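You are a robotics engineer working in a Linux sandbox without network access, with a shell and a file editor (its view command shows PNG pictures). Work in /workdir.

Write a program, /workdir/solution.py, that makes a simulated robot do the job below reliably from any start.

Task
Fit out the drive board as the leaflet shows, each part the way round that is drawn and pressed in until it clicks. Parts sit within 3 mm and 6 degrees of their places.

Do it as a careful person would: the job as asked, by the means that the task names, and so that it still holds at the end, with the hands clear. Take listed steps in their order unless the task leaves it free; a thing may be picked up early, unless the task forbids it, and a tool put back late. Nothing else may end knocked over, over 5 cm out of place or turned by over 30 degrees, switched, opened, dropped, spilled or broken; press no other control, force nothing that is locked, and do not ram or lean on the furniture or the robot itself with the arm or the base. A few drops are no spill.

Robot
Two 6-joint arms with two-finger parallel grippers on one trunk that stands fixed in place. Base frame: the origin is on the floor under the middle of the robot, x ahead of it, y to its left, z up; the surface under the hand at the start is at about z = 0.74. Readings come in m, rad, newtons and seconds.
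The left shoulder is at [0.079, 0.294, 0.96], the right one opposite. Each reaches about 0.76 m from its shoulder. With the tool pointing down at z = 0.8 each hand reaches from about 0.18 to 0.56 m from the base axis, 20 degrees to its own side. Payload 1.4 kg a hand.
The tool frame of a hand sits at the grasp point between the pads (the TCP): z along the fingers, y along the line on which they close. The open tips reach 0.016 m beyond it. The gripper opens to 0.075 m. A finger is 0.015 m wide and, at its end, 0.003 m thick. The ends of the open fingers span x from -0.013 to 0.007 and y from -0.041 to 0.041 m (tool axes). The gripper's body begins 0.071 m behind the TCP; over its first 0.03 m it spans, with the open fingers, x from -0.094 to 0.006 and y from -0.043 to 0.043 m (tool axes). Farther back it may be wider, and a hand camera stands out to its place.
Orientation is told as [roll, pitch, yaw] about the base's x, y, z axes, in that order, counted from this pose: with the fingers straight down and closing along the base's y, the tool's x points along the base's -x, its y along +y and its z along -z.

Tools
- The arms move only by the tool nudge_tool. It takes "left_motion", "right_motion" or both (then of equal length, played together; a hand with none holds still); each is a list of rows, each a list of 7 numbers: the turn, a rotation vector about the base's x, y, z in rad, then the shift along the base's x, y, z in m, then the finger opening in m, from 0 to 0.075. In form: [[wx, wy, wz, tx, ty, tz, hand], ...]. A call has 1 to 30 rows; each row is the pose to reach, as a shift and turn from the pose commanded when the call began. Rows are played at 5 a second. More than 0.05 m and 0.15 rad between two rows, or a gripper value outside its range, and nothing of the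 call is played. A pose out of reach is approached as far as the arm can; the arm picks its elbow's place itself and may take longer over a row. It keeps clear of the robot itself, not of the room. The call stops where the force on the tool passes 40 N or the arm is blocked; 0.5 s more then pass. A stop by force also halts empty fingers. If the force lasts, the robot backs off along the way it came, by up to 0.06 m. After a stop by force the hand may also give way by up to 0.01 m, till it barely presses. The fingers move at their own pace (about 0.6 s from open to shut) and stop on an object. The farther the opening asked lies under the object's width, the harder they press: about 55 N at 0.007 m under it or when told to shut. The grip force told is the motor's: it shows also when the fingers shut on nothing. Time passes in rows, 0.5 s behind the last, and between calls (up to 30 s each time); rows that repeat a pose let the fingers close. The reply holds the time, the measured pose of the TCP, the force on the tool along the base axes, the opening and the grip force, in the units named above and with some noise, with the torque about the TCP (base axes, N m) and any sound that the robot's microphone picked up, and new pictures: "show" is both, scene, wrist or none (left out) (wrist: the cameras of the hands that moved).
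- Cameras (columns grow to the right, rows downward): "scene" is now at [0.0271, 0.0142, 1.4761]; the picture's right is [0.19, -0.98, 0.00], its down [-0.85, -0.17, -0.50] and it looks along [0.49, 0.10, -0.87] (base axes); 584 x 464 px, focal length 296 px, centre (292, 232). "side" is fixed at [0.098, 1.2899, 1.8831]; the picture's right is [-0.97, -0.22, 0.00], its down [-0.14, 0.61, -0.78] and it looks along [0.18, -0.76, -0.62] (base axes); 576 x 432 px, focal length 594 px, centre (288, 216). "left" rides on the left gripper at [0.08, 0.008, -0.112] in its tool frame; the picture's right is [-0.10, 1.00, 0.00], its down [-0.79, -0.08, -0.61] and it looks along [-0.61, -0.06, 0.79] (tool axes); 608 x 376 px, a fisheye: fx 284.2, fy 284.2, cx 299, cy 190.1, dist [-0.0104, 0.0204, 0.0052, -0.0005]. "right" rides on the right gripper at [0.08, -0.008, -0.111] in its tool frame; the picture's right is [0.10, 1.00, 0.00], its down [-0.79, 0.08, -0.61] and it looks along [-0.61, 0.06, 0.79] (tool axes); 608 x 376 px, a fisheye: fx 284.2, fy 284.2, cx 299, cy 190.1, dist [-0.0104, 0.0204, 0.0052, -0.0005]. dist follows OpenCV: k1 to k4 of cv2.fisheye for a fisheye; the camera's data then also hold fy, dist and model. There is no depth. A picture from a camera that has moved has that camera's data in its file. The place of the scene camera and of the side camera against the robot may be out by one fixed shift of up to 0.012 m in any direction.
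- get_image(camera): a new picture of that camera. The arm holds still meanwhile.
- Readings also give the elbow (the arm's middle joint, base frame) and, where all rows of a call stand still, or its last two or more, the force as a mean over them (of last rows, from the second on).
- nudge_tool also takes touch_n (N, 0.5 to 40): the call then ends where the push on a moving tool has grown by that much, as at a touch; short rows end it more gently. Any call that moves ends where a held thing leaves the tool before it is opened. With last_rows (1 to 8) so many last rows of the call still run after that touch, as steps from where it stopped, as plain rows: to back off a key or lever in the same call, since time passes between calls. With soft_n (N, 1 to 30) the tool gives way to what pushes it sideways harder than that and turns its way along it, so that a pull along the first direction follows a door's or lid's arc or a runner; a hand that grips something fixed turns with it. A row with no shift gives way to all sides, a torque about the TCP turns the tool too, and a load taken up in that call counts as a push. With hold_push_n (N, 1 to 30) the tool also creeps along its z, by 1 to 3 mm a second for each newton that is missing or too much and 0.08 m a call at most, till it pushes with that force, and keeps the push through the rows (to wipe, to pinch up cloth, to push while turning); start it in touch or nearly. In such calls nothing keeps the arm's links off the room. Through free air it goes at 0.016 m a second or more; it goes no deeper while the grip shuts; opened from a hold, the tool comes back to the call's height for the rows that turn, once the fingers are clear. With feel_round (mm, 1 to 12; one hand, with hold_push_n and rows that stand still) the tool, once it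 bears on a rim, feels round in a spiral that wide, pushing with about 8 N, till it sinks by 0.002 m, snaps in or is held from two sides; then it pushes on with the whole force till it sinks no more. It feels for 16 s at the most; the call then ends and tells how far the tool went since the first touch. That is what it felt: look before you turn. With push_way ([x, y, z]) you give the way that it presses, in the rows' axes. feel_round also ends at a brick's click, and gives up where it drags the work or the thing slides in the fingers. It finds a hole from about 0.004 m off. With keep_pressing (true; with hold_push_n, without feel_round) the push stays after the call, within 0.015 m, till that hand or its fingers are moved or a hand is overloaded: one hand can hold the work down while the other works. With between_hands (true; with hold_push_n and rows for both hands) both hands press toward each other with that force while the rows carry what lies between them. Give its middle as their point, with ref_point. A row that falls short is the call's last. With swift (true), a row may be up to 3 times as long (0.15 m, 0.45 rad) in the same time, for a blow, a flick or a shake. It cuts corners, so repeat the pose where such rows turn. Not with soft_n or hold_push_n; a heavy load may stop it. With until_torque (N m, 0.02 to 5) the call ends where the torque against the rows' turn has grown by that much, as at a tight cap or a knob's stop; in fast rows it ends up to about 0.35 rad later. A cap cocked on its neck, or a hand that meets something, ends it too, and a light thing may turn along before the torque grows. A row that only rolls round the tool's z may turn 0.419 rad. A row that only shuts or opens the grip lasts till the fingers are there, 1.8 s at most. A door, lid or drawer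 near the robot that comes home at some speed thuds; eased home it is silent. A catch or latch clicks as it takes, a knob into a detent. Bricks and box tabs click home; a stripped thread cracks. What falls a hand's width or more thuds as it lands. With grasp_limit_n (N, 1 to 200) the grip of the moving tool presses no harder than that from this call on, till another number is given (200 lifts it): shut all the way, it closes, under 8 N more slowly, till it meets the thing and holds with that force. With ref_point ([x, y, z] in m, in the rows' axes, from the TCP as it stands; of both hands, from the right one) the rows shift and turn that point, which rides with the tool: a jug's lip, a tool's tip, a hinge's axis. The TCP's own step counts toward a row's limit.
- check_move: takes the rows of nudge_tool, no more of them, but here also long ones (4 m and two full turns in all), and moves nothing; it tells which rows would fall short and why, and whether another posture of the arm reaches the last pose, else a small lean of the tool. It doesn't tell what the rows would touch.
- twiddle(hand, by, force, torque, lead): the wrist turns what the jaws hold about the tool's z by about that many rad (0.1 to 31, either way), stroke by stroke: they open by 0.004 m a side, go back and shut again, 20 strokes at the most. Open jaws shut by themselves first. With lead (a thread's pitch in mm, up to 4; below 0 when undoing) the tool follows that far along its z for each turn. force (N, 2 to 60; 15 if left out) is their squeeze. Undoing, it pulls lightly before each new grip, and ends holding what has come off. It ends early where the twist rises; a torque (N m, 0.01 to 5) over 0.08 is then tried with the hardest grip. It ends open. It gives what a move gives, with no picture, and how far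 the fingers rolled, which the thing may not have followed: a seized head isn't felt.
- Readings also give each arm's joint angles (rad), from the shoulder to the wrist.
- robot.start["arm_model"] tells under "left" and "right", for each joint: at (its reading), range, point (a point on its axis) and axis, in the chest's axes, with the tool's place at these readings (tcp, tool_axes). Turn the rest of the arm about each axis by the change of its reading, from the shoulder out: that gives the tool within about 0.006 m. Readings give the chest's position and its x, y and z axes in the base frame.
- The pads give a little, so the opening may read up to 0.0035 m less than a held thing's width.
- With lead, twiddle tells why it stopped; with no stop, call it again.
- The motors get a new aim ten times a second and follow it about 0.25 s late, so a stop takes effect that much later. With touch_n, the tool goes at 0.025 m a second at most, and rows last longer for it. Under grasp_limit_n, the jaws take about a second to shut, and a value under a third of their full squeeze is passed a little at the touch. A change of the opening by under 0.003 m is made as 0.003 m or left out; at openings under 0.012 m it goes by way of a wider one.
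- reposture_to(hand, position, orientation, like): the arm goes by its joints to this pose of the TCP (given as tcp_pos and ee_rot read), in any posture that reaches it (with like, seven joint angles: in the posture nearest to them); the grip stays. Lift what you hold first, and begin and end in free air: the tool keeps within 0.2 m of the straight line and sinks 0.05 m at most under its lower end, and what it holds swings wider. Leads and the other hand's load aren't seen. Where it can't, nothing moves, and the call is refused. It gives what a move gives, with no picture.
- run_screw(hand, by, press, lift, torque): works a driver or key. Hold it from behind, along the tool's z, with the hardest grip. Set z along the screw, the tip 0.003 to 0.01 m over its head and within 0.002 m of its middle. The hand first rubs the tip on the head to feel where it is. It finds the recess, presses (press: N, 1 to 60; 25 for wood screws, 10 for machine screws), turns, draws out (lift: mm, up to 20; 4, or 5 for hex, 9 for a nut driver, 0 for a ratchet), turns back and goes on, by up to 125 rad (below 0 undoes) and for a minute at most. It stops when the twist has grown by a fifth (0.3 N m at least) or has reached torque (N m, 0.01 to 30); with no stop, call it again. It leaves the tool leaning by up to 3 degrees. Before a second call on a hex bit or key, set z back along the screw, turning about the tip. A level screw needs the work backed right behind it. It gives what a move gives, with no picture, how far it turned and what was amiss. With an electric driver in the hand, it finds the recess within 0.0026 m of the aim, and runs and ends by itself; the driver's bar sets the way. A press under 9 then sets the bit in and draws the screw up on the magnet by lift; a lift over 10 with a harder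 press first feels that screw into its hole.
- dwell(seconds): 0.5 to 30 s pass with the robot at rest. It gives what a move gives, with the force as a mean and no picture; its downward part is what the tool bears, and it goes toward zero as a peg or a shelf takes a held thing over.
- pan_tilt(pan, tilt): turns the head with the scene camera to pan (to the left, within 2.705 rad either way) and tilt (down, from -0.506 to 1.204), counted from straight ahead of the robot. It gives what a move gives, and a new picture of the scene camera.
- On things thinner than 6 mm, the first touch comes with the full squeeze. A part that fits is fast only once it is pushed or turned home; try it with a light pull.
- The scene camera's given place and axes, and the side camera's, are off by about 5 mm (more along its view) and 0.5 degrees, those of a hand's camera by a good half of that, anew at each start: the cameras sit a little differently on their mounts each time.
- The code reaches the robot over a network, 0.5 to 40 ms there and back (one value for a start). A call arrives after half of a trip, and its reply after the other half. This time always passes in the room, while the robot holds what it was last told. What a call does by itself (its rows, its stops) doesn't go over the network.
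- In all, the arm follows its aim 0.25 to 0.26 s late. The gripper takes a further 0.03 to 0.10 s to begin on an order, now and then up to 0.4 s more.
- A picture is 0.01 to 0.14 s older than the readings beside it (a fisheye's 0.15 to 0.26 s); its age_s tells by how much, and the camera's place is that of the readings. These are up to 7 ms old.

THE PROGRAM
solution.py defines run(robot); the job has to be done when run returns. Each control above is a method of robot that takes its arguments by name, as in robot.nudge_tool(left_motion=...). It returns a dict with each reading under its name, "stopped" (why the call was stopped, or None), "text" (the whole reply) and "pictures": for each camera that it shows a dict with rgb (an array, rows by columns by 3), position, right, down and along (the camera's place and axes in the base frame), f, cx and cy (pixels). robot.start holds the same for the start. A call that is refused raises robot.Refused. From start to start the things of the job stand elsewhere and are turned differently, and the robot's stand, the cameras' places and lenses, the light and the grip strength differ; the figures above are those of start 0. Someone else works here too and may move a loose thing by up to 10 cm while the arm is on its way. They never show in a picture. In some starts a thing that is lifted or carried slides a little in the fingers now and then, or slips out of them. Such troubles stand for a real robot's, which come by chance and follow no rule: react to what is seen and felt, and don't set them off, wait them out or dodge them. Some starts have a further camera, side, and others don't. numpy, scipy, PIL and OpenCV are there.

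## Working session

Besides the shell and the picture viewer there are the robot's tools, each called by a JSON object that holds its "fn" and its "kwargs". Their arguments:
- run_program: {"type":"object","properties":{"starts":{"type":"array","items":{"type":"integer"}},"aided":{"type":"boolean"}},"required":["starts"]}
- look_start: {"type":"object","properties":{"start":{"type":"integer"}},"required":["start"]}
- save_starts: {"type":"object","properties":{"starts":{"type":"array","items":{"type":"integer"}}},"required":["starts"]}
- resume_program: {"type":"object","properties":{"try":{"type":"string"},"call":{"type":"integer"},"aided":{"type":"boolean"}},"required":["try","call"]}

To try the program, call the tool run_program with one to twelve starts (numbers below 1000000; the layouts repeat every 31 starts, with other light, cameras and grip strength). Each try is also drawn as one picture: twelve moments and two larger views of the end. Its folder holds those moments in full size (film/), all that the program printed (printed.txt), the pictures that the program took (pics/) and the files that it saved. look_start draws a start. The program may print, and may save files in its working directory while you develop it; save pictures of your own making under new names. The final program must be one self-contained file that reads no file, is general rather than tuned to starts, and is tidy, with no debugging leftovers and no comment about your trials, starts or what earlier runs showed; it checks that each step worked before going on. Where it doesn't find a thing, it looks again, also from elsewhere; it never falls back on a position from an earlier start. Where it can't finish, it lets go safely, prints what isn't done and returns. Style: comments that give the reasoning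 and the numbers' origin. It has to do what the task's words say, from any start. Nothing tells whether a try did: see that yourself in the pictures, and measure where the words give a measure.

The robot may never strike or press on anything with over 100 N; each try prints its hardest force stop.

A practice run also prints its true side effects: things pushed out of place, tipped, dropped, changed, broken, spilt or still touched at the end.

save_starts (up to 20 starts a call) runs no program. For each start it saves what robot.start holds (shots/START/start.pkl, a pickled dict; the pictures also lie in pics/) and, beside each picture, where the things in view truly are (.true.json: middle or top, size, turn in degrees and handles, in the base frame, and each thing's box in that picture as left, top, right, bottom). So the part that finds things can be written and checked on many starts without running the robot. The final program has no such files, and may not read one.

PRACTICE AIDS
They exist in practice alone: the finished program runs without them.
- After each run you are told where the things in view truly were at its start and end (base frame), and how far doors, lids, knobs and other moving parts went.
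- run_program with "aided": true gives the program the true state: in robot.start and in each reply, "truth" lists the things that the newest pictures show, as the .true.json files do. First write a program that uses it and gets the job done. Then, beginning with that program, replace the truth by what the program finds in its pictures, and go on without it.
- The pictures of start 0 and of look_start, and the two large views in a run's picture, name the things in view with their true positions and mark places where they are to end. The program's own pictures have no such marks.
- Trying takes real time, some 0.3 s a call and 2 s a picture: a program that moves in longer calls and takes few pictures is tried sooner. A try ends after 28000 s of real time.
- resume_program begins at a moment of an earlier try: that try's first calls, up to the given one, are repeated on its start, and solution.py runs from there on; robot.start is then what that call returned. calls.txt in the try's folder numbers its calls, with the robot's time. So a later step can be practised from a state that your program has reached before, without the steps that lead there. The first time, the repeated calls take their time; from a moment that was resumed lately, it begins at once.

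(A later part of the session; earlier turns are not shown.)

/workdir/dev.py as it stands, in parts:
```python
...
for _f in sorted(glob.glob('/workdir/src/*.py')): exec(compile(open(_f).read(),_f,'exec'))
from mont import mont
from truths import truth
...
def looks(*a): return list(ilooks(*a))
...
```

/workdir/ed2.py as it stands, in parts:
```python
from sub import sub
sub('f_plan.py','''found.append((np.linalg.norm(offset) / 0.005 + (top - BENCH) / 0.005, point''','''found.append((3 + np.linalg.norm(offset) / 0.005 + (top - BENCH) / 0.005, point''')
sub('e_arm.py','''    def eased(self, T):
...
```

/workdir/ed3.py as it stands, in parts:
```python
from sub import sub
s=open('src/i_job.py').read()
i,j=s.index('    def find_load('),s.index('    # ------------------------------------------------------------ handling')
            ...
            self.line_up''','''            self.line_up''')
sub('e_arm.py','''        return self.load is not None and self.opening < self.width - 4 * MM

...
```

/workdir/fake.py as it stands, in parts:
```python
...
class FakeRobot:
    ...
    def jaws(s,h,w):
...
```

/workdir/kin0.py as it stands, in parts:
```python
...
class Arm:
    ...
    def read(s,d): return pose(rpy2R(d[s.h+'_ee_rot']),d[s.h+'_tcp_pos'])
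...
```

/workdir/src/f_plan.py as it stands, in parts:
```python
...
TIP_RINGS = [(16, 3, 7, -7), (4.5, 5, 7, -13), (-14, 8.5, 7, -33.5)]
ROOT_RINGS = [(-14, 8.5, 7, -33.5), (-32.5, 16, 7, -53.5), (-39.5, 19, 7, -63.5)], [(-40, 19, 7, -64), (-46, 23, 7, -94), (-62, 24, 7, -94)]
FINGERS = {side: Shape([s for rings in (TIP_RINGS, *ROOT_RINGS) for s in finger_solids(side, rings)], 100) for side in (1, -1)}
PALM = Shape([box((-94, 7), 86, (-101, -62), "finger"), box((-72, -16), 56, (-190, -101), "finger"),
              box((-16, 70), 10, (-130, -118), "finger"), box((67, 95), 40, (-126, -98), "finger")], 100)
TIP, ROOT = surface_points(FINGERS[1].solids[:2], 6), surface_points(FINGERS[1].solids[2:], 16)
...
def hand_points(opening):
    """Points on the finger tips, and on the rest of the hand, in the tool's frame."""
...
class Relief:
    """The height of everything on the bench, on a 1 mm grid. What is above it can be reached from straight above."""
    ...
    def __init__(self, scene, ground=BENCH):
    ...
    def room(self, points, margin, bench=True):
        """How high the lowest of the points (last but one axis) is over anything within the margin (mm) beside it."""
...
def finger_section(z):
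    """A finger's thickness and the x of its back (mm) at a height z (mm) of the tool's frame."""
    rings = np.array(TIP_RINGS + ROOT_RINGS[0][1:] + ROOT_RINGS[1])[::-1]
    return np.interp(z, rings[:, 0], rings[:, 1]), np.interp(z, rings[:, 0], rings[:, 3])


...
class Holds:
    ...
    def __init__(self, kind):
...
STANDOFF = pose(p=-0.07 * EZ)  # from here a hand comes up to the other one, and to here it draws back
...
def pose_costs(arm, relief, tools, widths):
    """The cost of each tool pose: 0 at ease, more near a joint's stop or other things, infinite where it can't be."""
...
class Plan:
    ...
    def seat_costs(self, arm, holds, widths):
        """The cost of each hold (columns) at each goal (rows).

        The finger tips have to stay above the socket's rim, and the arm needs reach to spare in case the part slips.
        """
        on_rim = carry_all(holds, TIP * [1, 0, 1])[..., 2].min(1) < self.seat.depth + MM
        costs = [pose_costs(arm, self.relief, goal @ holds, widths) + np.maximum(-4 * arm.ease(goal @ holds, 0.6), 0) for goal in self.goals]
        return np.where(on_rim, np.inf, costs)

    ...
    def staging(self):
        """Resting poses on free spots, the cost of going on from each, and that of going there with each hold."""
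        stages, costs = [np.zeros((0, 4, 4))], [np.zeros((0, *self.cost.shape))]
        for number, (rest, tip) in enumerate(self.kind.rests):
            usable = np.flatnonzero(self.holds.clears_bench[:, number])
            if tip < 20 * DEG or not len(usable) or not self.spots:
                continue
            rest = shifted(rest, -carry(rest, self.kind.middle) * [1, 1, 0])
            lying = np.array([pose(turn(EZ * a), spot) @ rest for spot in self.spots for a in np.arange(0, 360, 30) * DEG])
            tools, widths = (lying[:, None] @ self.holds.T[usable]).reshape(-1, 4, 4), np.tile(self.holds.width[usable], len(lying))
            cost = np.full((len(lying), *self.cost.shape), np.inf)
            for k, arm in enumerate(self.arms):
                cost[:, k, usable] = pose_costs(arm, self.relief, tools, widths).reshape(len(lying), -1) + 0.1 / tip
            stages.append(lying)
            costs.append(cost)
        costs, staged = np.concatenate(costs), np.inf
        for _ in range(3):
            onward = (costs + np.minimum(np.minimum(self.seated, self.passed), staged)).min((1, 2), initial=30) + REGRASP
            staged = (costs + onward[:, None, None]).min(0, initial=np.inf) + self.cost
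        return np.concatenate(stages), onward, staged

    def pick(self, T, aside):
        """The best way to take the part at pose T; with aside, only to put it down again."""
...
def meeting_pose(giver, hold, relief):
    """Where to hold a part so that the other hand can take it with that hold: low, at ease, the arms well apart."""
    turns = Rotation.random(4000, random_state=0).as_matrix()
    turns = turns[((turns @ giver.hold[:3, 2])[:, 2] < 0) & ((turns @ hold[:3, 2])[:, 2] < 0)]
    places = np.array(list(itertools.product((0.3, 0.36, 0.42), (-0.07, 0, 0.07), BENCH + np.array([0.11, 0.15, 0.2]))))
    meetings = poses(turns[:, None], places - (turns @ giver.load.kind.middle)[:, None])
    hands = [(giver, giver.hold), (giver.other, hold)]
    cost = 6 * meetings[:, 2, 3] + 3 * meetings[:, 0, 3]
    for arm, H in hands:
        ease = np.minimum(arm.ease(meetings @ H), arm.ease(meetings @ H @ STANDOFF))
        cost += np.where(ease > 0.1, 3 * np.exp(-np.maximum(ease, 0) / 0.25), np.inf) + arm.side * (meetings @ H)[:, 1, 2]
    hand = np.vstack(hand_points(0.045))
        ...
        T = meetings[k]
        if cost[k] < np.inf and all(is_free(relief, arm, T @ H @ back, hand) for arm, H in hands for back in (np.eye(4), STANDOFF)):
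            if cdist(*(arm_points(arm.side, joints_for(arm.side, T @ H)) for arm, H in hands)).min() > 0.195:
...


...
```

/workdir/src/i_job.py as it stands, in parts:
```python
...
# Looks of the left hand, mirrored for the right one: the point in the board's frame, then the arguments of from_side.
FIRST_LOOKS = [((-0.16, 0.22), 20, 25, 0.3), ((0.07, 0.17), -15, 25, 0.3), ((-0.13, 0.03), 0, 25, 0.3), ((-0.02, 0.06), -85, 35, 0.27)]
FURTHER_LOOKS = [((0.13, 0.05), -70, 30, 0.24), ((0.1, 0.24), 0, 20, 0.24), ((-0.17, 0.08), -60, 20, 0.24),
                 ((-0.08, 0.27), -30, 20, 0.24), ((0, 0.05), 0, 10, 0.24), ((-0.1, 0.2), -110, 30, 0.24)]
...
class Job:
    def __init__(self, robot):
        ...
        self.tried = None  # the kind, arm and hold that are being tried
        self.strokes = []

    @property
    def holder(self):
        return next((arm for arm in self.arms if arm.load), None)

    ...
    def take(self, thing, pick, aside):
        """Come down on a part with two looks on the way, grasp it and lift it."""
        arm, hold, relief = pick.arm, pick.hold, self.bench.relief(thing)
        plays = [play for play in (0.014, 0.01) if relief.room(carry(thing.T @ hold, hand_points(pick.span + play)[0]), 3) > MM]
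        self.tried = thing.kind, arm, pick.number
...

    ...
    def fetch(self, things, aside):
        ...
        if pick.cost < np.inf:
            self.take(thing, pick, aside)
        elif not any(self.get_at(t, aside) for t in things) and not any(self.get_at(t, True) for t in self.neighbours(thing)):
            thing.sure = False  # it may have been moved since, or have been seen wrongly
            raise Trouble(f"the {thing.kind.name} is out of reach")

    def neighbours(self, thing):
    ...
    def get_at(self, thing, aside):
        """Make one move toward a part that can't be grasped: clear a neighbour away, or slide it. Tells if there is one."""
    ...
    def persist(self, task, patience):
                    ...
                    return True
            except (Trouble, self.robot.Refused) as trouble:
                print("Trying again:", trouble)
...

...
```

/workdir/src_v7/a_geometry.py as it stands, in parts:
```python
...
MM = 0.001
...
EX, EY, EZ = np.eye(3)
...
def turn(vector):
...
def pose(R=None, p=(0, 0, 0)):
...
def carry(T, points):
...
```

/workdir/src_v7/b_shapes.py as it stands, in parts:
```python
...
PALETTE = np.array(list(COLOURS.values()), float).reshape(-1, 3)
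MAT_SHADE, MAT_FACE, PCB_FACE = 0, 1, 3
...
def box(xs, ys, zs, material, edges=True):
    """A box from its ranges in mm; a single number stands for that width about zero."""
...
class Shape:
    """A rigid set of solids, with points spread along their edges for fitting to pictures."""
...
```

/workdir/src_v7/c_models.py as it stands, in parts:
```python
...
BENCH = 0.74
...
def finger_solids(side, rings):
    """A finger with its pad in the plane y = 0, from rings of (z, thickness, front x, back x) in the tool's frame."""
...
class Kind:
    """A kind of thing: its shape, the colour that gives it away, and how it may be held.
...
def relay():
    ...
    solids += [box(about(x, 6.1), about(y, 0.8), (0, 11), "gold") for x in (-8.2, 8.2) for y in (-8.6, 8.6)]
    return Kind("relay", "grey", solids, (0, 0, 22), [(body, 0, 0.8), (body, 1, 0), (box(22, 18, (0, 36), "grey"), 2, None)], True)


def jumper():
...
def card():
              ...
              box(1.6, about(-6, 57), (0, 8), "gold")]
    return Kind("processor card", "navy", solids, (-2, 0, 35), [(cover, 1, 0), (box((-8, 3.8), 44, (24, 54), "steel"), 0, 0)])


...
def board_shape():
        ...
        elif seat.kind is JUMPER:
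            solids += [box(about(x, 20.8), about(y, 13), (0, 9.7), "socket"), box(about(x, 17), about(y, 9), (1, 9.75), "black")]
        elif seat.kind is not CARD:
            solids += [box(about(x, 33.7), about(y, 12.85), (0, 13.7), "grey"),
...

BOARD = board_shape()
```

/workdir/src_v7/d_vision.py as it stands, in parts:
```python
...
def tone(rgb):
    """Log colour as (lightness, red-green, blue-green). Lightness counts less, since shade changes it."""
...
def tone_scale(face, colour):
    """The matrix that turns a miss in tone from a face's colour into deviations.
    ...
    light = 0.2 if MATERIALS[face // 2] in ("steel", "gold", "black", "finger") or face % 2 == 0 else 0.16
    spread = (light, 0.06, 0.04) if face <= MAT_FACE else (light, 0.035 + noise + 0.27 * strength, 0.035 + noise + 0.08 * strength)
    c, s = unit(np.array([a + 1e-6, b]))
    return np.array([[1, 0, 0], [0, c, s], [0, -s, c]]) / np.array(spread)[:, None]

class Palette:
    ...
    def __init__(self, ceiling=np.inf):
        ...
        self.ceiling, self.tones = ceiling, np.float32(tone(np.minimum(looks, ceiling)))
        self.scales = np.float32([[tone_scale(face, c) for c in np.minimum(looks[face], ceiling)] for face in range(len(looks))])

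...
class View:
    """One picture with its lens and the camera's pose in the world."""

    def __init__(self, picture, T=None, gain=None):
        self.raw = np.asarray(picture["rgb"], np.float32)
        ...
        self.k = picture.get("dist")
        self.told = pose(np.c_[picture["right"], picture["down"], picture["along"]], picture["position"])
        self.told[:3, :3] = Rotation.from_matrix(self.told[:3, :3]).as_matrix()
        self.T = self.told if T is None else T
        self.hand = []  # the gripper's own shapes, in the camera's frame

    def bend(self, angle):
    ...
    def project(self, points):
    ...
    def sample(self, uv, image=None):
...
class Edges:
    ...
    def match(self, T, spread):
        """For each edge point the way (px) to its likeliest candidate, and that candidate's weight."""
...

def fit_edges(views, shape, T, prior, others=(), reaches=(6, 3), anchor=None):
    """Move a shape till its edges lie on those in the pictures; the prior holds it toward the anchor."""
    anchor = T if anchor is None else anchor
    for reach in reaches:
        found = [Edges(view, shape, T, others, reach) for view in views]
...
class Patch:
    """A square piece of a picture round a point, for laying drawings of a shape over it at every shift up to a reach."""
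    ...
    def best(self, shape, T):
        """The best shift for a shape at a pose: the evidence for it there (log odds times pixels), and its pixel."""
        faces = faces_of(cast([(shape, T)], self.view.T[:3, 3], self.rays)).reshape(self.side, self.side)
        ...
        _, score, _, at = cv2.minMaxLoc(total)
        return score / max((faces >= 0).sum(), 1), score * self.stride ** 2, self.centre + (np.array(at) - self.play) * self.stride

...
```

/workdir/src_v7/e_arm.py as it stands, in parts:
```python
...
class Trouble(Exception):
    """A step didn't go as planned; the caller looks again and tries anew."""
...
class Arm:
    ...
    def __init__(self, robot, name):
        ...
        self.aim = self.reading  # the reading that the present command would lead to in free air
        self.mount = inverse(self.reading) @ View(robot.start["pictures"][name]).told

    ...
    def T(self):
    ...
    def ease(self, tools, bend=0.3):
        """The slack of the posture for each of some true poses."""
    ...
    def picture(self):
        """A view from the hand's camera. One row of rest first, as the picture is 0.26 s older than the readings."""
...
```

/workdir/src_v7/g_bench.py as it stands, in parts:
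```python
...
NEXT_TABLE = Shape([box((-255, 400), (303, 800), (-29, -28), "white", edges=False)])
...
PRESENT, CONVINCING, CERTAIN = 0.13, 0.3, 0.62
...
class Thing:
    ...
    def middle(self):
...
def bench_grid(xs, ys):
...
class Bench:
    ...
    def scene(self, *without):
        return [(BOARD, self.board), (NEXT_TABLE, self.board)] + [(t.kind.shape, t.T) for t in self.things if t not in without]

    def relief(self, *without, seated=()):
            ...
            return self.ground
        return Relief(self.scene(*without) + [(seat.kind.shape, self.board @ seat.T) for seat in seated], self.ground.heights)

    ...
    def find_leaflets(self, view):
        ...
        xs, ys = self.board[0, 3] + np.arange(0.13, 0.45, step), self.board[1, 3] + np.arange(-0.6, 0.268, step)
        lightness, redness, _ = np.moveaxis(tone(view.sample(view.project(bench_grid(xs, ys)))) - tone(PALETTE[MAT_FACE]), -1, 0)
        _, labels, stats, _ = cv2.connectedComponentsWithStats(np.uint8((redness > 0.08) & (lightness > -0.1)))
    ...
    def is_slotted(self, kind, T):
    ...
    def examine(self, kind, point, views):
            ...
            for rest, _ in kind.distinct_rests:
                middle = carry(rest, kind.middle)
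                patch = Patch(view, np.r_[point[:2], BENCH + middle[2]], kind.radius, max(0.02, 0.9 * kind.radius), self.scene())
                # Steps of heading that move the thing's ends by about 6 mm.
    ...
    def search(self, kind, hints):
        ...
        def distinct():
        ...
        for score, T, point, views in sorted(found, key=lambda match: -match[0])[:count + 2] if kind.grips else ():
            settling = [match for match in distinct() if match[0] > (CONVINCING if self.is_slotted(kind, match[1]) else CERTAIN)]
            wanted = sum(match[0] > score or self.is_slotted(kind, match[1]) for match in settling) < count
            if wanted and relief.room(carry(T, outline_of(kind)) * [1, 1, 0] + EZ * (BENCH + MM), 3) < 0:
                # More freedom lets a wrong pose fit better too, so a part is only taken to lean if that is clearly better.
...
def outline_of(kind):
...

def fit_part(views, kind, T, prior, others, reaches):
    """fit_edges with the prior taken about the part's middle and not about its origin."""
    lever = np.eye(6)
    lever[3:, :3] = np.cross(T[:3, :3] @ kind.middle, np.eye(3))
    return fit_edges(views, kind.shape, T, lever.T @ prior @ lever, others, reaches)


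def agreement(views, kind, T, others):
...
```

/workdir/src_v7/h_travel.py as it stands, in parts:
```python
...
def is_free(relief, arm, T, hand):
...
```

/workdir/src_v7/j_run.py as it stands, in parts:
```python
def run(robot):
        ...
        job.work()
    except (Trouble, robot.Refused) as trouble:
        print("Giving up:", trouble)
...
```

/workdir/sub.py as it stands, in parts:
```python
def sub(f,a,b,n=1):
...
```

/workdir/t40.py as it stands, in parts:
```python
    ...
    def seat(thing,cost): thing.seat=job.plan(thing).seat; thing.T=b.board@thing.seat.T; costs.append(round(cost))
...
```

```bash
cd /workdir && grep -n "anchor" src/*.py | grep -v "anchor=(0" ; grep -n "View(" src/*.py; python3 - <<'E'
from sub import sub
s=open('src/a_geometry.py').read()
doc='''"""Fit out the drive board: processor card, six motor drivers, three fuses, two relays and the loop jumper.

The arms' readings are millimetres and degrees off, more than the sockets forgive, so every step is guided by pictures:

- Each thing is a small 3D model. It is found by its colours, and then fitted by its edges.
- The board is the common reference. Whenever a hand's camera sees it, the arm learns its own errors from that.
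- A planner picks arm and hold so that the part can be both taken and plugged in. A part that lies on its side goes from
  hand to hand or is set down again, and one that no grasp can reach is first slid along the bench.
- Over the socket, both hands' cameras measure how the part sits in the jaws. It is then pressed in with a growing force
  till the microphone hears the click, let go, and looked at once more.

A step that fails raises Trouble. The job then looks again and goes on from what it finds.
Poses are 4 x 4 matrices, in metres and radians unless a comment says otherwise.
"""

'''
open('src/a_geometry.py','w').write(doc+s)
sub('c_models.py','''    return Kind("relay", "grey", solids, (0, 0, 22), [(body, 0, 0.8), (body, 1, 0), (box(22, 18, (0, 36), "grey"), 2, None)], True)''',
'''    grips = [(body, 0, 0.8), (body, 1, 0), (box(22, 18, (0, 36), "grey"), 2, None)]
    return Kind("relay", "grey", solids, (0, 0, 22), grips, True)''')
sub('c_models.py','''    return Kind("processor card", "navy", solids, (-2, 0, 35), [(cover, 1, 0), (box((-8, 3.8), 44, (24, 54), "steel"), 0, 0)])''',
'''    grips = [(cover, 1, 0), (box((-8, 3.8), 44, (24, 54), "steel"), 0, 0)]
    return Kind("processor card", "navy", solids, (-2, 0, 35), grips)''')
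sub('c_models.py','''(0, 9.7), "socket"), box(''','''(0, 9.7), "socket"),
                       box(''')
sub('d_vision.py','''    spread = (light, 0.06, 0.04) if face <= MAT_FACE else (light, 0.035 + noise + 0.27 * strength, 0.035 + noise + 0.08 * strength)
''','''    spread = np.r_[light, (0.06, 0.04) if face <= MAT_FACE else 0.035 + noise + strength * np.array([0.27, 0.08])]
''')
sub('d_vision.py','/ np.array(spread)[:, None]','/ spread[:, None]')
sub('d_vision.py','''        self.scales = np.float32([[tone_scale(face, c) for c in np.minimum(looks[face], ceiling)] for face in range(len(looks))])''',
'''        self.scales = np.float32([[tone_scale(face, colour) for colour in colours]
                                  for face, colours in enumerate(np.minimum(looks, ceiling))])''')
sub('d_vision.py','''        return score / max((faces >= 0).sum(), 1), score * self.stride ** 2, self.centre + (np.array(at) - self.play) * self.stride''',
'''        pixel = self.centre + (np.array(at) - self.play) * self.stride
        return score / max((faces >= 0).sum(), 1), score * self.stride ** 2, pixel''')
sub('d_vision.py','''        """The best shift for a shape at a pose: the evidence for it there (log odds times pixels), and its pixel."""''',
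'''        """The best shift for a shape at a pose: the evidence (log odds) for it per pixel and in all, and its pixel."""''')
sub('d_vision.py','def __init__(self, picture, T=None, gain=None):','def __init__(self, picture, gain=None):')
sub('d_vision.py','''        self.told = pose(np.c_[picture["right"], picture["down"], picture["along"]], picture["position"])
        self.told[:3, :3] = Rotation.from_matrix(self.told[:3, :3]).as_matrix()
        self.T = self.told if T is None else T
        self.hand = []  # the gripper's own shapes, in the camera's frame
''','''        axes = Rotation.from_matrix(np.c_[picture["right"], picture["down"], picture["along"]])
        self.T = pose(axes.as_matrix(), picture["position"])
        self.placed = False  # whether the board in the picture has given that pose
        self.hand = []  # the gripper's own shapes, in the camera's frame
        self.reading = self.opening = None  # of the hand that took it
''')
sub('e_arm.py','''["pictures"][name]).told''','''["pictures"][name]).T''')
sub('d_vision.py','''others=(), reaches=(6, 3), anchor=None):
    """Move a shape till its edges lie on those in the pictures; the prior holds it toward the anchor."""
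    anchor = T if anchor is None else anchor
''','''others, reaches):
    """Move a shape till its edges lie on those in the pictures, which are sought within each reach (px) in turn.

    The prior holds the shape toward the pose that it starts from.
    """
    anchor = T
''')
sub('f_plan.py','''(-39.5, 19, 7, -63.5)], [(-40, 19, 7, -64), (-46, 23, 7, -94), (-62, 24, 7, -94)]
FINGERS = {side: Shape([s for rings in (TIP_RINGS, *ROOT_RINGS) for s in finger_solids(side, rings)], 100) for side in (1, -1)}''',
'''(-39.5, 19, 7, -63.5)]
CARRIAGE_RINGS = [(-40, 19, 7, -64), (-46, 23, 7, -94), (-62, 24, 7, -94)]
FINGERS = {side: Shape([s for rings in (TIP_RINGS, ROOT_RINGS, CARRIAGE_RINGS) for s in finger_solids(side, rings)], 100)
           for side in (1, -1)}''')
sub('f_plan.py','TIP_RINGS + ROOT_RINGS[0][1:] + ROOT_RINGS[1]','TIP_RINGS + ROOT_RINGS[1:] + CARRIAGE_RINGS')
sub('f_plan.py','''        costs = [pose_costs(arm, self.relief, goal @ holds, widths) + np.maximum(-4 * arm.ease(goal @ holds, 0.6), 0) for goal in self.goals]''',
'''        costs = [pose_costs(arm, self.relief, goal @ holds, widths) + np.maximum(-4 * arm.ease(goal @ holds, 0.6), 0)
                 for goal in self.goals]''')
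sub('f_plan.py','''            tools, widths = (lying[:, None] @ self.holds.T[usable]).reshape(-1, 4, 4), np.tile(self.holds.width[usable], len(lying))''',
'''            tools = (lying[:, None] @ self.holds.T[usable]).reshape(-1, 4, 4)
            widths = np.tile(self.holds.width[usable], len(lying))''')
sub('f_plan.py','''        if cost[k] < np.inf and all(is_free(relief, arm, T @ H @ back, hand) for arm, H in hands for back in (np.eye(4), STANDOFF)):''',
'''        if cost[k] < np.inf and all(is_free(relief, arm, P, hand) for arm, H in hands for P in (T @ H, T @ H @ STANDOFF)):''')
sub('g_bench.py','''        return [(BOARD, self.board), (NEXT_TABLE, self.board)] + [(t.kind.shape, t.T) for t in self.things if t not in without]''',
'''        things = [(t.kind.shape, t.T) for t in self.things if t not in without]
        return [(BOARD, self.board), (NEXT_TABLE, self.board)] + things''')
sub('g_bench.py','''        return Relief(self.scene(*without) + [(seat.kind.shape, self.board @ seat.T) for seat in seated], self.ground.heights)''',
'''        plugged = [(seat.kind.shape, self.board @ seat.T) for seat in seated]
        return Relief(self.scene(*without) + plugged, self.ground.heights)''')
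sub('g_bench.py','''        lightness, redness, _ = np.moveaxis(tone(view.sample(view.project(bench_grid(xs, ys)))) - tone(PALETTE[MAT_FACE]), -1, 0)''',
'''        colours = view.sample(view.project(bench_grid(xs, ys)))
        lightness, redness, _ = np.moveaxis(tone(colours) - tone(PALETTE[MAT_FACE]), -1, 0)''')
sub('g_bench.py','''                middle = carry(rest, kind.middle)
                patch = Patch(view, np.r_[point[:2], BENCH + middle[2]], kind.radius, max(0.02, 0.9 * kind.radius), self.scene())''',
'''                middle, reach = carry(rest, kind.middle), max(0.02, 0.9 * kind.radius)
                patch = Patch(view, np.r_[point[:2], BENCH + middle[2]], kind.radius, reach, self.scene())''')
sub('g_bench.py','''            settling = [match for match in distinct() if match[0] > (CONVINCING if self.is_slotted(kind, match[1]) else CERTAIN)]
            wanted = sum(match[0] > score or self.is_slotted(kind, match[1]) for match in settling) < count
''','''            # A part that touches something may lean on it. That is only tried unless enough clearer matches are found.
            wanted = sum(s > (CONVINCING if self.is_slotted(kind, P) else max(CERTAIN, score)) for s, P, *_ in distinct()) < count
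'''.replace("That is only tried unless enough clearer matches are found.","That is tried unless there are enough clearer matches.").replace('''            wanted = sum(s > (CONVINCING if self.is_slotted(kind, P) else max(CERTAIN, score)) for s, P, *_ in distinct()) < count
''','''            clearer = [s > (CONVINCING if self.is_slotted(kind, P) else max(CERTAIN, score)) for s, P, *_ in distinct()]
'''))
sub('g_bench.py','            if wanted and relief.room(carry(T, outline_of(kind)) * [1, 1, 0] + EZ * (BENCH + MM), 3) < 0:','            if sum(clearer) < count and relief.room(carry(T, outline_of(kind)) * [1, 1, 0] + EZ * (BENCH + MM), 3) < 0:')
sub('i_job.py','''((-0.13, 0.03), 0, 25, 0.3), ((-0.02''','''((-0.13, 0.03), 0, 25, 0.3),
               ((-0.02''')
sub('i_job.py','''        plays = [play for play in (0.014, 0.01) if relief.room(carry(thing.T @ hold, hand_points(pick.span + play)[0]), 3) > MM]''',
'''        plays = [p for p in (0.014, 0.01) if relief.room(carry(thing.T @ hold, hand_points(pick.span + p)[0]), 3) > MM]''')
sub('i_job.py','''            self.take(thing, pick, aside)
        elif not any(self.get_at(t, aside) for t in things) and not any(self.get_at(t, True) for t in self.neighbours(thing)):
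''','''            self.take(thing, pick, aside)
            return
        hard = [(t, aside) for t in things] + [(t, True) for t in self.neighbours(thing)]
        if not any(self.get_at(*pair) for pair in hard):
''')
sub('i_job.py','''        self.strokes = []

''','''        self.strokes = []
        # A fit in a picture that shows too little of a thing ends in a ValueError.
        self.troubles = Trouble, robot.Refused, ValueError

''')
sub('i_job.py','except (Trouble, self.robot.Refused) as trouble:','except self.troubles as trouble:')
sub('j_run.py','except (Trouble, robot.Refused) as trouble:','except job.troubles as trouble:')
s=open('dev.py').read()
s=s.replace("from mont import mont","""_vi=View.__init__
def _init(self,picture,T=None,gain=None):
    _vi(self,picture,gain); self.told=self.T
    if T is not None: self.T=T
View.__init__=_init
from mont import mont""",1); open('dev.py','w').write(s)
E
./build.sh && awk 'length>125 {print FILENAME":"FNR": "length": "$0}' src/*.py; python3 t93.py; grep -n "fit_edges(" src/*.py; sed -n 30,50p src/g_bench.py >/dev/null; git --version; sed -n 60,140p fake.py
```

```text
src/d_vision.py:208:def fit_edges(views, shape, T, prior, others=(), reaches=(6, 3), anchor=None):
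src/d_vision.py:209:    """Move a shape till its edges lie on those in the pictures; the prior holds it toward the anchor."""
src/d_vision.py:210:    anchor = T if anchor is None else anchor
src/d_vision.py:219:            step = np.linalg.solve(information + prior, J.T @ (weight * miss) + prior @ twist_between(T, anchor))
src/e_arm.py:175:        self.mount = inverse(self.reading) @ View(robot.start["pictures"][name]).told
src/e_arm.py:292:        view = View(self.reply["pictures"][self.name], gain=self.gain)
src/i_job.py:54:        overview = View(self.robot.pan_tilt(pan=0.0, tilt=1.0)["pictures"]["scene"])
unused ['_', '__init__', 'run']
src/d_vision.py:210:def fit_edges(views, shape, T, prior, others, reaches):
src/e_arm.py:306:        self.mount = inverse(fit_edges(views, fingers, np.eye(4), stiffness(0.05, 3), (), (12, 6, 3)).T) @ self.mount
src/g_bench.py:161:        fit = fit_edges([view], BOARD, self.board, np.linalg.inv(lever @ doubt @ lever.T), things, reaches)
src/g_bench.py:165:            wide = fit_edges([view], BOARD, self.board, np.linalg.inv(lever @ doubt @ lever.T), things, (20, 10, 5, 2))
src/g_bench.py:319:    return fit_edges(views, kind.shape, T, lever.T @ prior @ lever, others, reaches)
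            return
        if w<s.w[h]:
            T=s.T(h); g=np.array([(x,0,z) for x in(-.006,0,.006) for z in(0,.005,.01,.015)])
            for t in s.things:
                if np.linalg.norm(t.middle-T[:3,3])>.08: continue
                e=[]
                for sg in(1,-1):
                    e.append(min(cast([(t.kind.shape,t.T)],carry(T,p+EY*sg*s.w[h]/2),-sg*T[None,:3,1])[0][0] for p in g))
                if sum(e)<s.w[h]:
                    if not t.seat and not(s.held[o] and s.held[o][0] is t): t.T=shifted(t.T,T[:3,1]*(e[0]-e[1])/2)
                    s.w[h]=s.w[h]-sum(e)-.001; s.held[h]=[t,inverse(T)@t.T]; return
        s.w[h]=w
    def nudge_tool(s,left_motion=None,right_motion=None,show=None,**k):
        h='left' if left_motion else 'right'; rows=np.array(left_motion or right_motion); c0=s.cmd[h]; last=c0; heard=None; stopped=None
        if not 1<=len(rows)<=30 or rows[:,6].min()<0 or rows[:,6].max()>.075: raise Refused('rows')
        for r in rows:
            T=twisted(c0,r[:6]); d,a=gap(last,T); last=T
            if d>.05 or a>.15: raise Refused(f'step {d} {a}')
        for r in rows:
            T=twisted(c0,r[:6]); s.time+=.2; q=joints_for(SIDES[h],T)
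            if np.minimum(q-LOWEST-[0,0,.02,0,0,0],HIGHEST-q).min()<0: print('FAKE: out of reach',q); break
            before=s.T(h); s.cmd[h]=s.read[h]=T; s.jaws(h,r[6]); H=s.held[h]; moved=gap(before,s.T(h))[0]
            if H:
                t=H[0]
                if t.seat: s.read[h]=s.err[h].reading_for(t.T@inverse(H[1])); continue
                if moved>.02 and s.rng.random()<s.slip: H[1]=pose(turn(EY*s.rng.normal()*.1),(s.rng.normal()*.002,0,.003))@H[1]; print('FAKE: slip')
                t.T=s.T(h)@H[1]
                if moved>.02 and s.rng.random()<s.drop:
                    s.held[h]=None; s.w[h]=0; s.settle(t,t.kind.rests[s.rng.integers(len(t.kind.rests))][0]); stopped='held thing left the tool'; print('FAKE: drop',t.middle); break
                for seat in SEATS:
                    G=s.B@seat.T; off=t.T[:3,3]-G[:3,3]
                    if seat.kind is t.kind and np.abs(off[:2]).max()<.012 and off[2]<seat.depth and len(H)==2:
                        G=min((G@pose(turn(EZ*a)) for a in(0,np.pi)[:1+t.kind.either_way]),key=lambda G:gap(G,t.T)[1])
                        ok=np.abs(off[:2]).max()<.0018 and gap(G,t.T)[1]<.07
                        if not ok: print('FAKE: missed',off*1000,gap(G,t.T)[1]/DEG)
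                        H.append((seat,ok,G if ok else shifted(t.T,-EZ*off[2])))
                if len(H)==3:
                    seat,ok,G=H[2]; z=t.T[2,3]-G[2,3]
                    if z>seat.depth+.0005: H.pop()
                    else:
                        if ok and z<-.007: t.seat=seat; heard='snap'
                        t.T=shifted(G,EZ*(0 if t.seat else max(z,.005) if ok else seat.depth)); s.read[h]=s.err[h].reading_for(t.T@inverse(H[1]))
            tips,rest=hand_points(round(s.w[h],4)); P=carry(s.T(h),np.vstack([tips,rest]))
            if P[:,2].min()<BENCH-.001: print('FAKE: bench hit',P[:,2].min())
            if inside(BOARD,s.B,P,.001).any() or inside(s.leaf,s.B,P,0).any(): print('FAKE: board/leaflet hit',s.time)
            for t in s.things:
                if (not H or t is not H[0]) and np.linalg.norm(t.middle-s.T(h)[:3,3])<.2 and inside(t.kind.shape,t.T,P,.001).any():
                    way=(s.T(h)-before)[:3,3]
                    if s.w[h]<.003 and not t.seat and (way[2]<-.5*moved or getattr(s,'drag',None) is t):
                        s.drag=t; t.T=twisted(t.T,np.r_[0,0,s.rng.normal()*.02,way*[1,1,0]*.9])
                    elif s.w[h]<.003 and not t.seat and abs(way[2])<.5*moved:
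                        for _ in range(60):
                            if inside(t.kind.shape,t.T,P,0).any(): t.T=twisted(t.T,np.r_[0,0,s.rng.normal()*.02,unit(way*[1,1,0])*.001])
                    else: print('FAKE: hit',t.kind.name,round(s.time,1))
                if not H and not t.seat and t.kind.grips and t.kind is not CARD and .08<np.linalg.norm(t.middle-s.T(h)[:3,3])<.12 and not any(x and x[0] is t for x in s.held.values()) and s.rng.random()<s.move:
                    R=Relief([(BOARD,s.B),(s.leaf,s.B)]+[(u.kind.shape,u.T) for u in s.things if u is not t])
                    for _ in range(20):
                        N=twisted(t.T,np.r_[0,0,s.rng.uniform(-1,1),s.rng.uniform(-.07,.07,2),0]); m=carry(N,t.kind.middle)
                        if R.room(m[None],40)>0 and m[0]>s.B[0,3]-.23: t.T=N; print('FAKE: moved',t.kind.name); break
        s.time+=.5
        if stopped: s.cmd[h]=s.read[h]
        return s.reply([h] if show=='wrist' else (),heard=heard,stopped=stopped)
if __name__=='__main__':
    G={}; exec(compile(open('/tmp/fakesol.py').read(),'solution.py','exec'),G)
    kw=dict(a.split('=') for a in sys.argv[2:]); rb=FakeRobot(int(sys.argv[1]),**{k:eval(v) for k,v in kw.items()}); os.chdir('/tmp'); t0=time.time()
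    G['run'](rb); print('FAKE seated',sum(t.seat is not None for t in rb.things),'time',rb.time,time.time()-t0)bash: git: command not found
```

```bash
cd /workdir && ls && wc -l src/*.py && cat build.sh && cat rec.py && cat dbg.py | head -80
```

```text
__pycache__
board.pkl
board2.pkl
build.sh
cutg.py
dbg.py
dev.py
ed1.py
ed2.py
ed3.py
ep
ex1.py
ex2.py
ex3.py
ex4.py
ex5.py
ex6.py
ex7.py
ex8.py
ex9.py
fake.py
fitboard.py
fitfing.py
fitparts.py
fk.sh
kin0.py
l11.pkl
lg.py
log.pkl
mont.py
pics
rec.py
runs
sfm.pkl
sfm.py
shots
solution.py
src
src_v1
src_v2
src_v3
src_v4
src_v5
src_v6
src_v7
start0
sub.py
sweep.py
t.py
t1.py
t10.py
t11.py
t12.py
t13.py
t14.py
t15.py
t16.py
t17.py
t18.py
t19.py
t2.py
t20.py
t21.py
t22.py
t23.py
t24.py
t25.py
t26.py
t27.py
t28.py
t29.py
t3.py
t30.py
t31.py
t32.py
t33.py
t34.py
t35.py
t36.py
t37.py
t38.py
t39.py
t4.py
t40.py
t41.py
t42.py
t43.py
t44.py
t45.py
t46.py
t47.py
t48.py
t49.py
t5.py
t50.py
t51.py
t52.py
t53.py
t54.py
t55.py
t56.py
t57.py
t58.py
t59.py
t6.py
t60.py
t61.py
t62.py
t63.py
t64.py
t65.py
t66.py
t67.py
t68.py
t7.py
t70.py
t71.py
t72.py
t73.py
t74.py
t75.py
t76.py
t77.py
t78.py
t79.py
t8.py
t80.py
t81.py
t82.py
t83.py
t84.py
t9.py
t90.py
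t91.py
t92.py
t93.py
truths.py
v
   104 src/a_geometry.py
   100 src/b_shapes.py
   160 src/c_models.py
   282 src/d_vision.py
   308 src/e_arm.py
   529 src/f_plan.py
   336 src/g_bench.py
   149 src/h_travel.py
   517 src/i_job.py
    11 src/j_run.py
  2496 total
#!/bin/sh
cd /workdir; cat src/*.py "$@" > solution.py; python3 -m py_compile solution.py
import pickle,time
LOG=[]; STREAM=open('log.pkl','wb'); TIME_CAP=[1700]
class Cut(BaseException): pass
def keep(e):
    pickle.dump(e,STREAM); STREAM.flush()
    LOG.append(e if e[0]=='note' else (e[0],None,{k:v for k,v in e[2].items() if k not in('pictures','truth')}))
def note(*a): keep(('note',a))
class Recorder:
    def __init__(s,r): s.r=r; s.Refused=r.Refused; s.start=r.start; keep(('start',{},r.start))
    def __getattr__(s,n):
        f=getattr(s.r,n)
        def g(**k):
            d=f(**k); d['cpu']=time.process_time(); keep((n,k,d))
            if d['time_s']>TIME_CAP[0]: raise Cut()
            return d
        return g
def dump(): STREAM.close()
import traceback
U=np.array([DEG]*3+[MM]*3)
np.set_printoptions(precision=1,suppress=True,linewidth=220)
VERB=[0]
def say(level,*a):
    if level<=VERB[0]: print(*a)
    note('say',' '.join(map(str,a)),level)
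def desc(t): return f"lean {np.arccos(np.clip(-t[2,2],-1,1))/DEG:.0f} az {np.arctan2(t[1,2],t[0,2])/DEG:.0f} close {np.round(t[:3,1],1)} at {np.round(t[:3,3]*1000)}"
def wrap(cls,name):
    def deco(f):
        old=getattr(cls,name); setattr(cls,name,lambda *a,**k:f(old,*a,**k))
    return deco
def now(s): return f"t{s.arms[0].reply['time_s']:.0f}"
def logview(s,arm,view,tag=''):
    note('look',tag,arm.name,view.T,arm.mount,view.rgb.mean((0,1))/view.raw.mean((0,1)),arm.load and (arm.load.kind.name,arm.load_pose),s.bench.board,[(t.kind.name,t.T) for t in s.bench.things],arm.other.T,arm.other.load and (arm.other.load.kind.name,arm.other.load_pose),view.at)
@wrap(Arm,'picture')
def _(old,arm):
    v=old(arm); v.at=len(LOG)-1; v.arm=arm
    while LOG[v.at][0]=='note': v.at-=1
    return v
@wrap(Job,'survey')
def _(old,s):
    rv=Bench.review
    def first(b):
        for v in b.views: logview(s,v.arm,v,'survey')
        Bench.review=rv
        if not globals().get('NO_REVIEW'): rv(b)
    Bench.review=first; old(s)
@wrap(Bench,'search')
def _(old,b,kind,hints):
    r=old(b,kind,hints); n=b.lacks(kind); say(2,'  search',kind.name,n,[round(float(a),2) for a,*_ in r],[np.round(carry(T,kind.middle)*1000) for a,T,_ in r[:n]]); return r
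@wrap(Job,'look')
def _(old,s,arm,**k):
    T0=arm.T; view=old(s,arm,**k); logview(s,arm,view)
    say(3,f"  {now(s)} look {arm.name[0]} cam {twist_between(T0,arm.T)/U if view.placed else None}"); return view
@wrap(Job,'find_load')
def _(old,s,arm,earlier=0):
    watched=True; H0=arm.hold; r=old(s,arm,earlier); note('held',arm.name,watched,arm.load.kind.name,arm.T,H0,arm.hold,r)
    say(2 if arm.hold is not H0 else 3,f"  {now(s)} held{'2' if watched else '1'} {twist_between(arm.T@inverse(H0),arm.load_pose)/U} {r:.2f} w{arm.opening*1000:.1f}"); return r
@wrap(Job,'refit')
def _(old,s,arm,thing):
    T=thing.T; sc=old(s,arm,thing); say(2,f'  {now(s)} refit {twist_between(T,thing.T)/U} {sc:.2f} local {arm.local/U}'); note('part',thing.kind.name,thing.T); return sc
@wrap(Job,'grasp')
def _(old,s,arm,thing,T,number,span):
    try: old(s,arm,thing,T,number,span)
    finally: say(1,f"{now(s)} grasp {arm.name} {desc(arm.T)} w {span*1000:.1f}/{arm.opening*1000:.1f}")
@wrap(Job,'take')
def _(old,s,thing,pick,aside): say(1,f"{now(s)} take {thing.kind.name} {pick.arm.name} cost {pick.cost:.1f} {'aside' if aside else ''} at {np.round(thing.middle*1000)}"); old(s,thing,pick,aside)
@wrap(Job,'set_down')
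def _(old,s,arm,T): say(1,f"{now(s)} stage {desc(T@arm.hold)}"); old(s,arm,T)
@wrap(Job,'hand_over')
def _(old,s,arm,*a): say(1,f"{now(s)} pass"); old(s,arm,*a)
@wrap(Job,'slide')
def _(old,s,thing,k): say(0,f"{now(s)} slide {thing.kind.name} at {np.round(thing.middle[:2]*1000)} {k.pusher.arm.name} {'' if k.pusher.is_bare else 'card '}F{k.force} c{k.cost:.0f} {desc(pose(k.axes,k.way[0]))} by {np.round(k.shift[:2]*1000)}"); old(s,thing,k)
@wrap(Job,'seek')
def _(old,s,kinds): say(0,f"{now(s)} seek {[k.name for k in kinds]}"); old(s,kinds)
@wrap(Job,'post_watcher')
def _(old,s,arm,T):
    r=old(s,arm,T); say(1 if r else 0,f"  watcher {r} eye {np.round(((arm.other.T@arm.other.mount)-T)[:3,3]*1000)} {desc(arm.other.T)}"); return r
@wrap(Job,'plug')
def _(old,s,arm,seat,goal):
    s.goal=goal; say(1,f"{now(s)} plug {seat.name} {arm.name} {desc(goal@arm.hold)}"); old(s,arm,seat,goal)
@wrap(Job,'line_up')
def _(old,s,arm,goal,*a):
    n=len(LOG); r=old(s,arm,goal,*a); say(1,f"  lined {twist_between(goal,arm.load_pose)/U} looks {sum(e[0]=='note' and e[1][0]=='look' for e in LOG[n:])}"); return r
@wrap(Job,'let_go')
def _(old,s,arm,T,*a):
    say(2,f"  let go at {twist_between(T,arm.load_pose)/U}")
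    return old(s,arm,T,*a)
@wrap(Job,'recover')
def _(old,s):
    say(1,f"{now(s)} TROUBLE {traceback.format_exc()[-200:]}"); old(s)
@wrap(Arm,'press')
def _(old,arm,home,point,forces,rocks):
    n=len(LOG); H=arm.reading_for(home); z0=twist_between(H,arm.reading)/U; old(arm,home,point,forces,rocks); txt=f'  press {arm.clicked} from {z0}'
    for e in LOG[n:]:
        if e[0]=='nudge_tool':
            d=e[2]; T=pose(Rotation.from_euler("xyz",d[arm.name+"_ee_rot"]).as_matrix()@DOWN,d[arm.name+'_tcp_pos'])
            txt+=f"\n     {twist_between(H,T)/U} F{np.array(d[arm.name+'_wrist_force'])} {d.get('heard') or ''} {d['stopped'] or ''}"
    say(2,txt)
```

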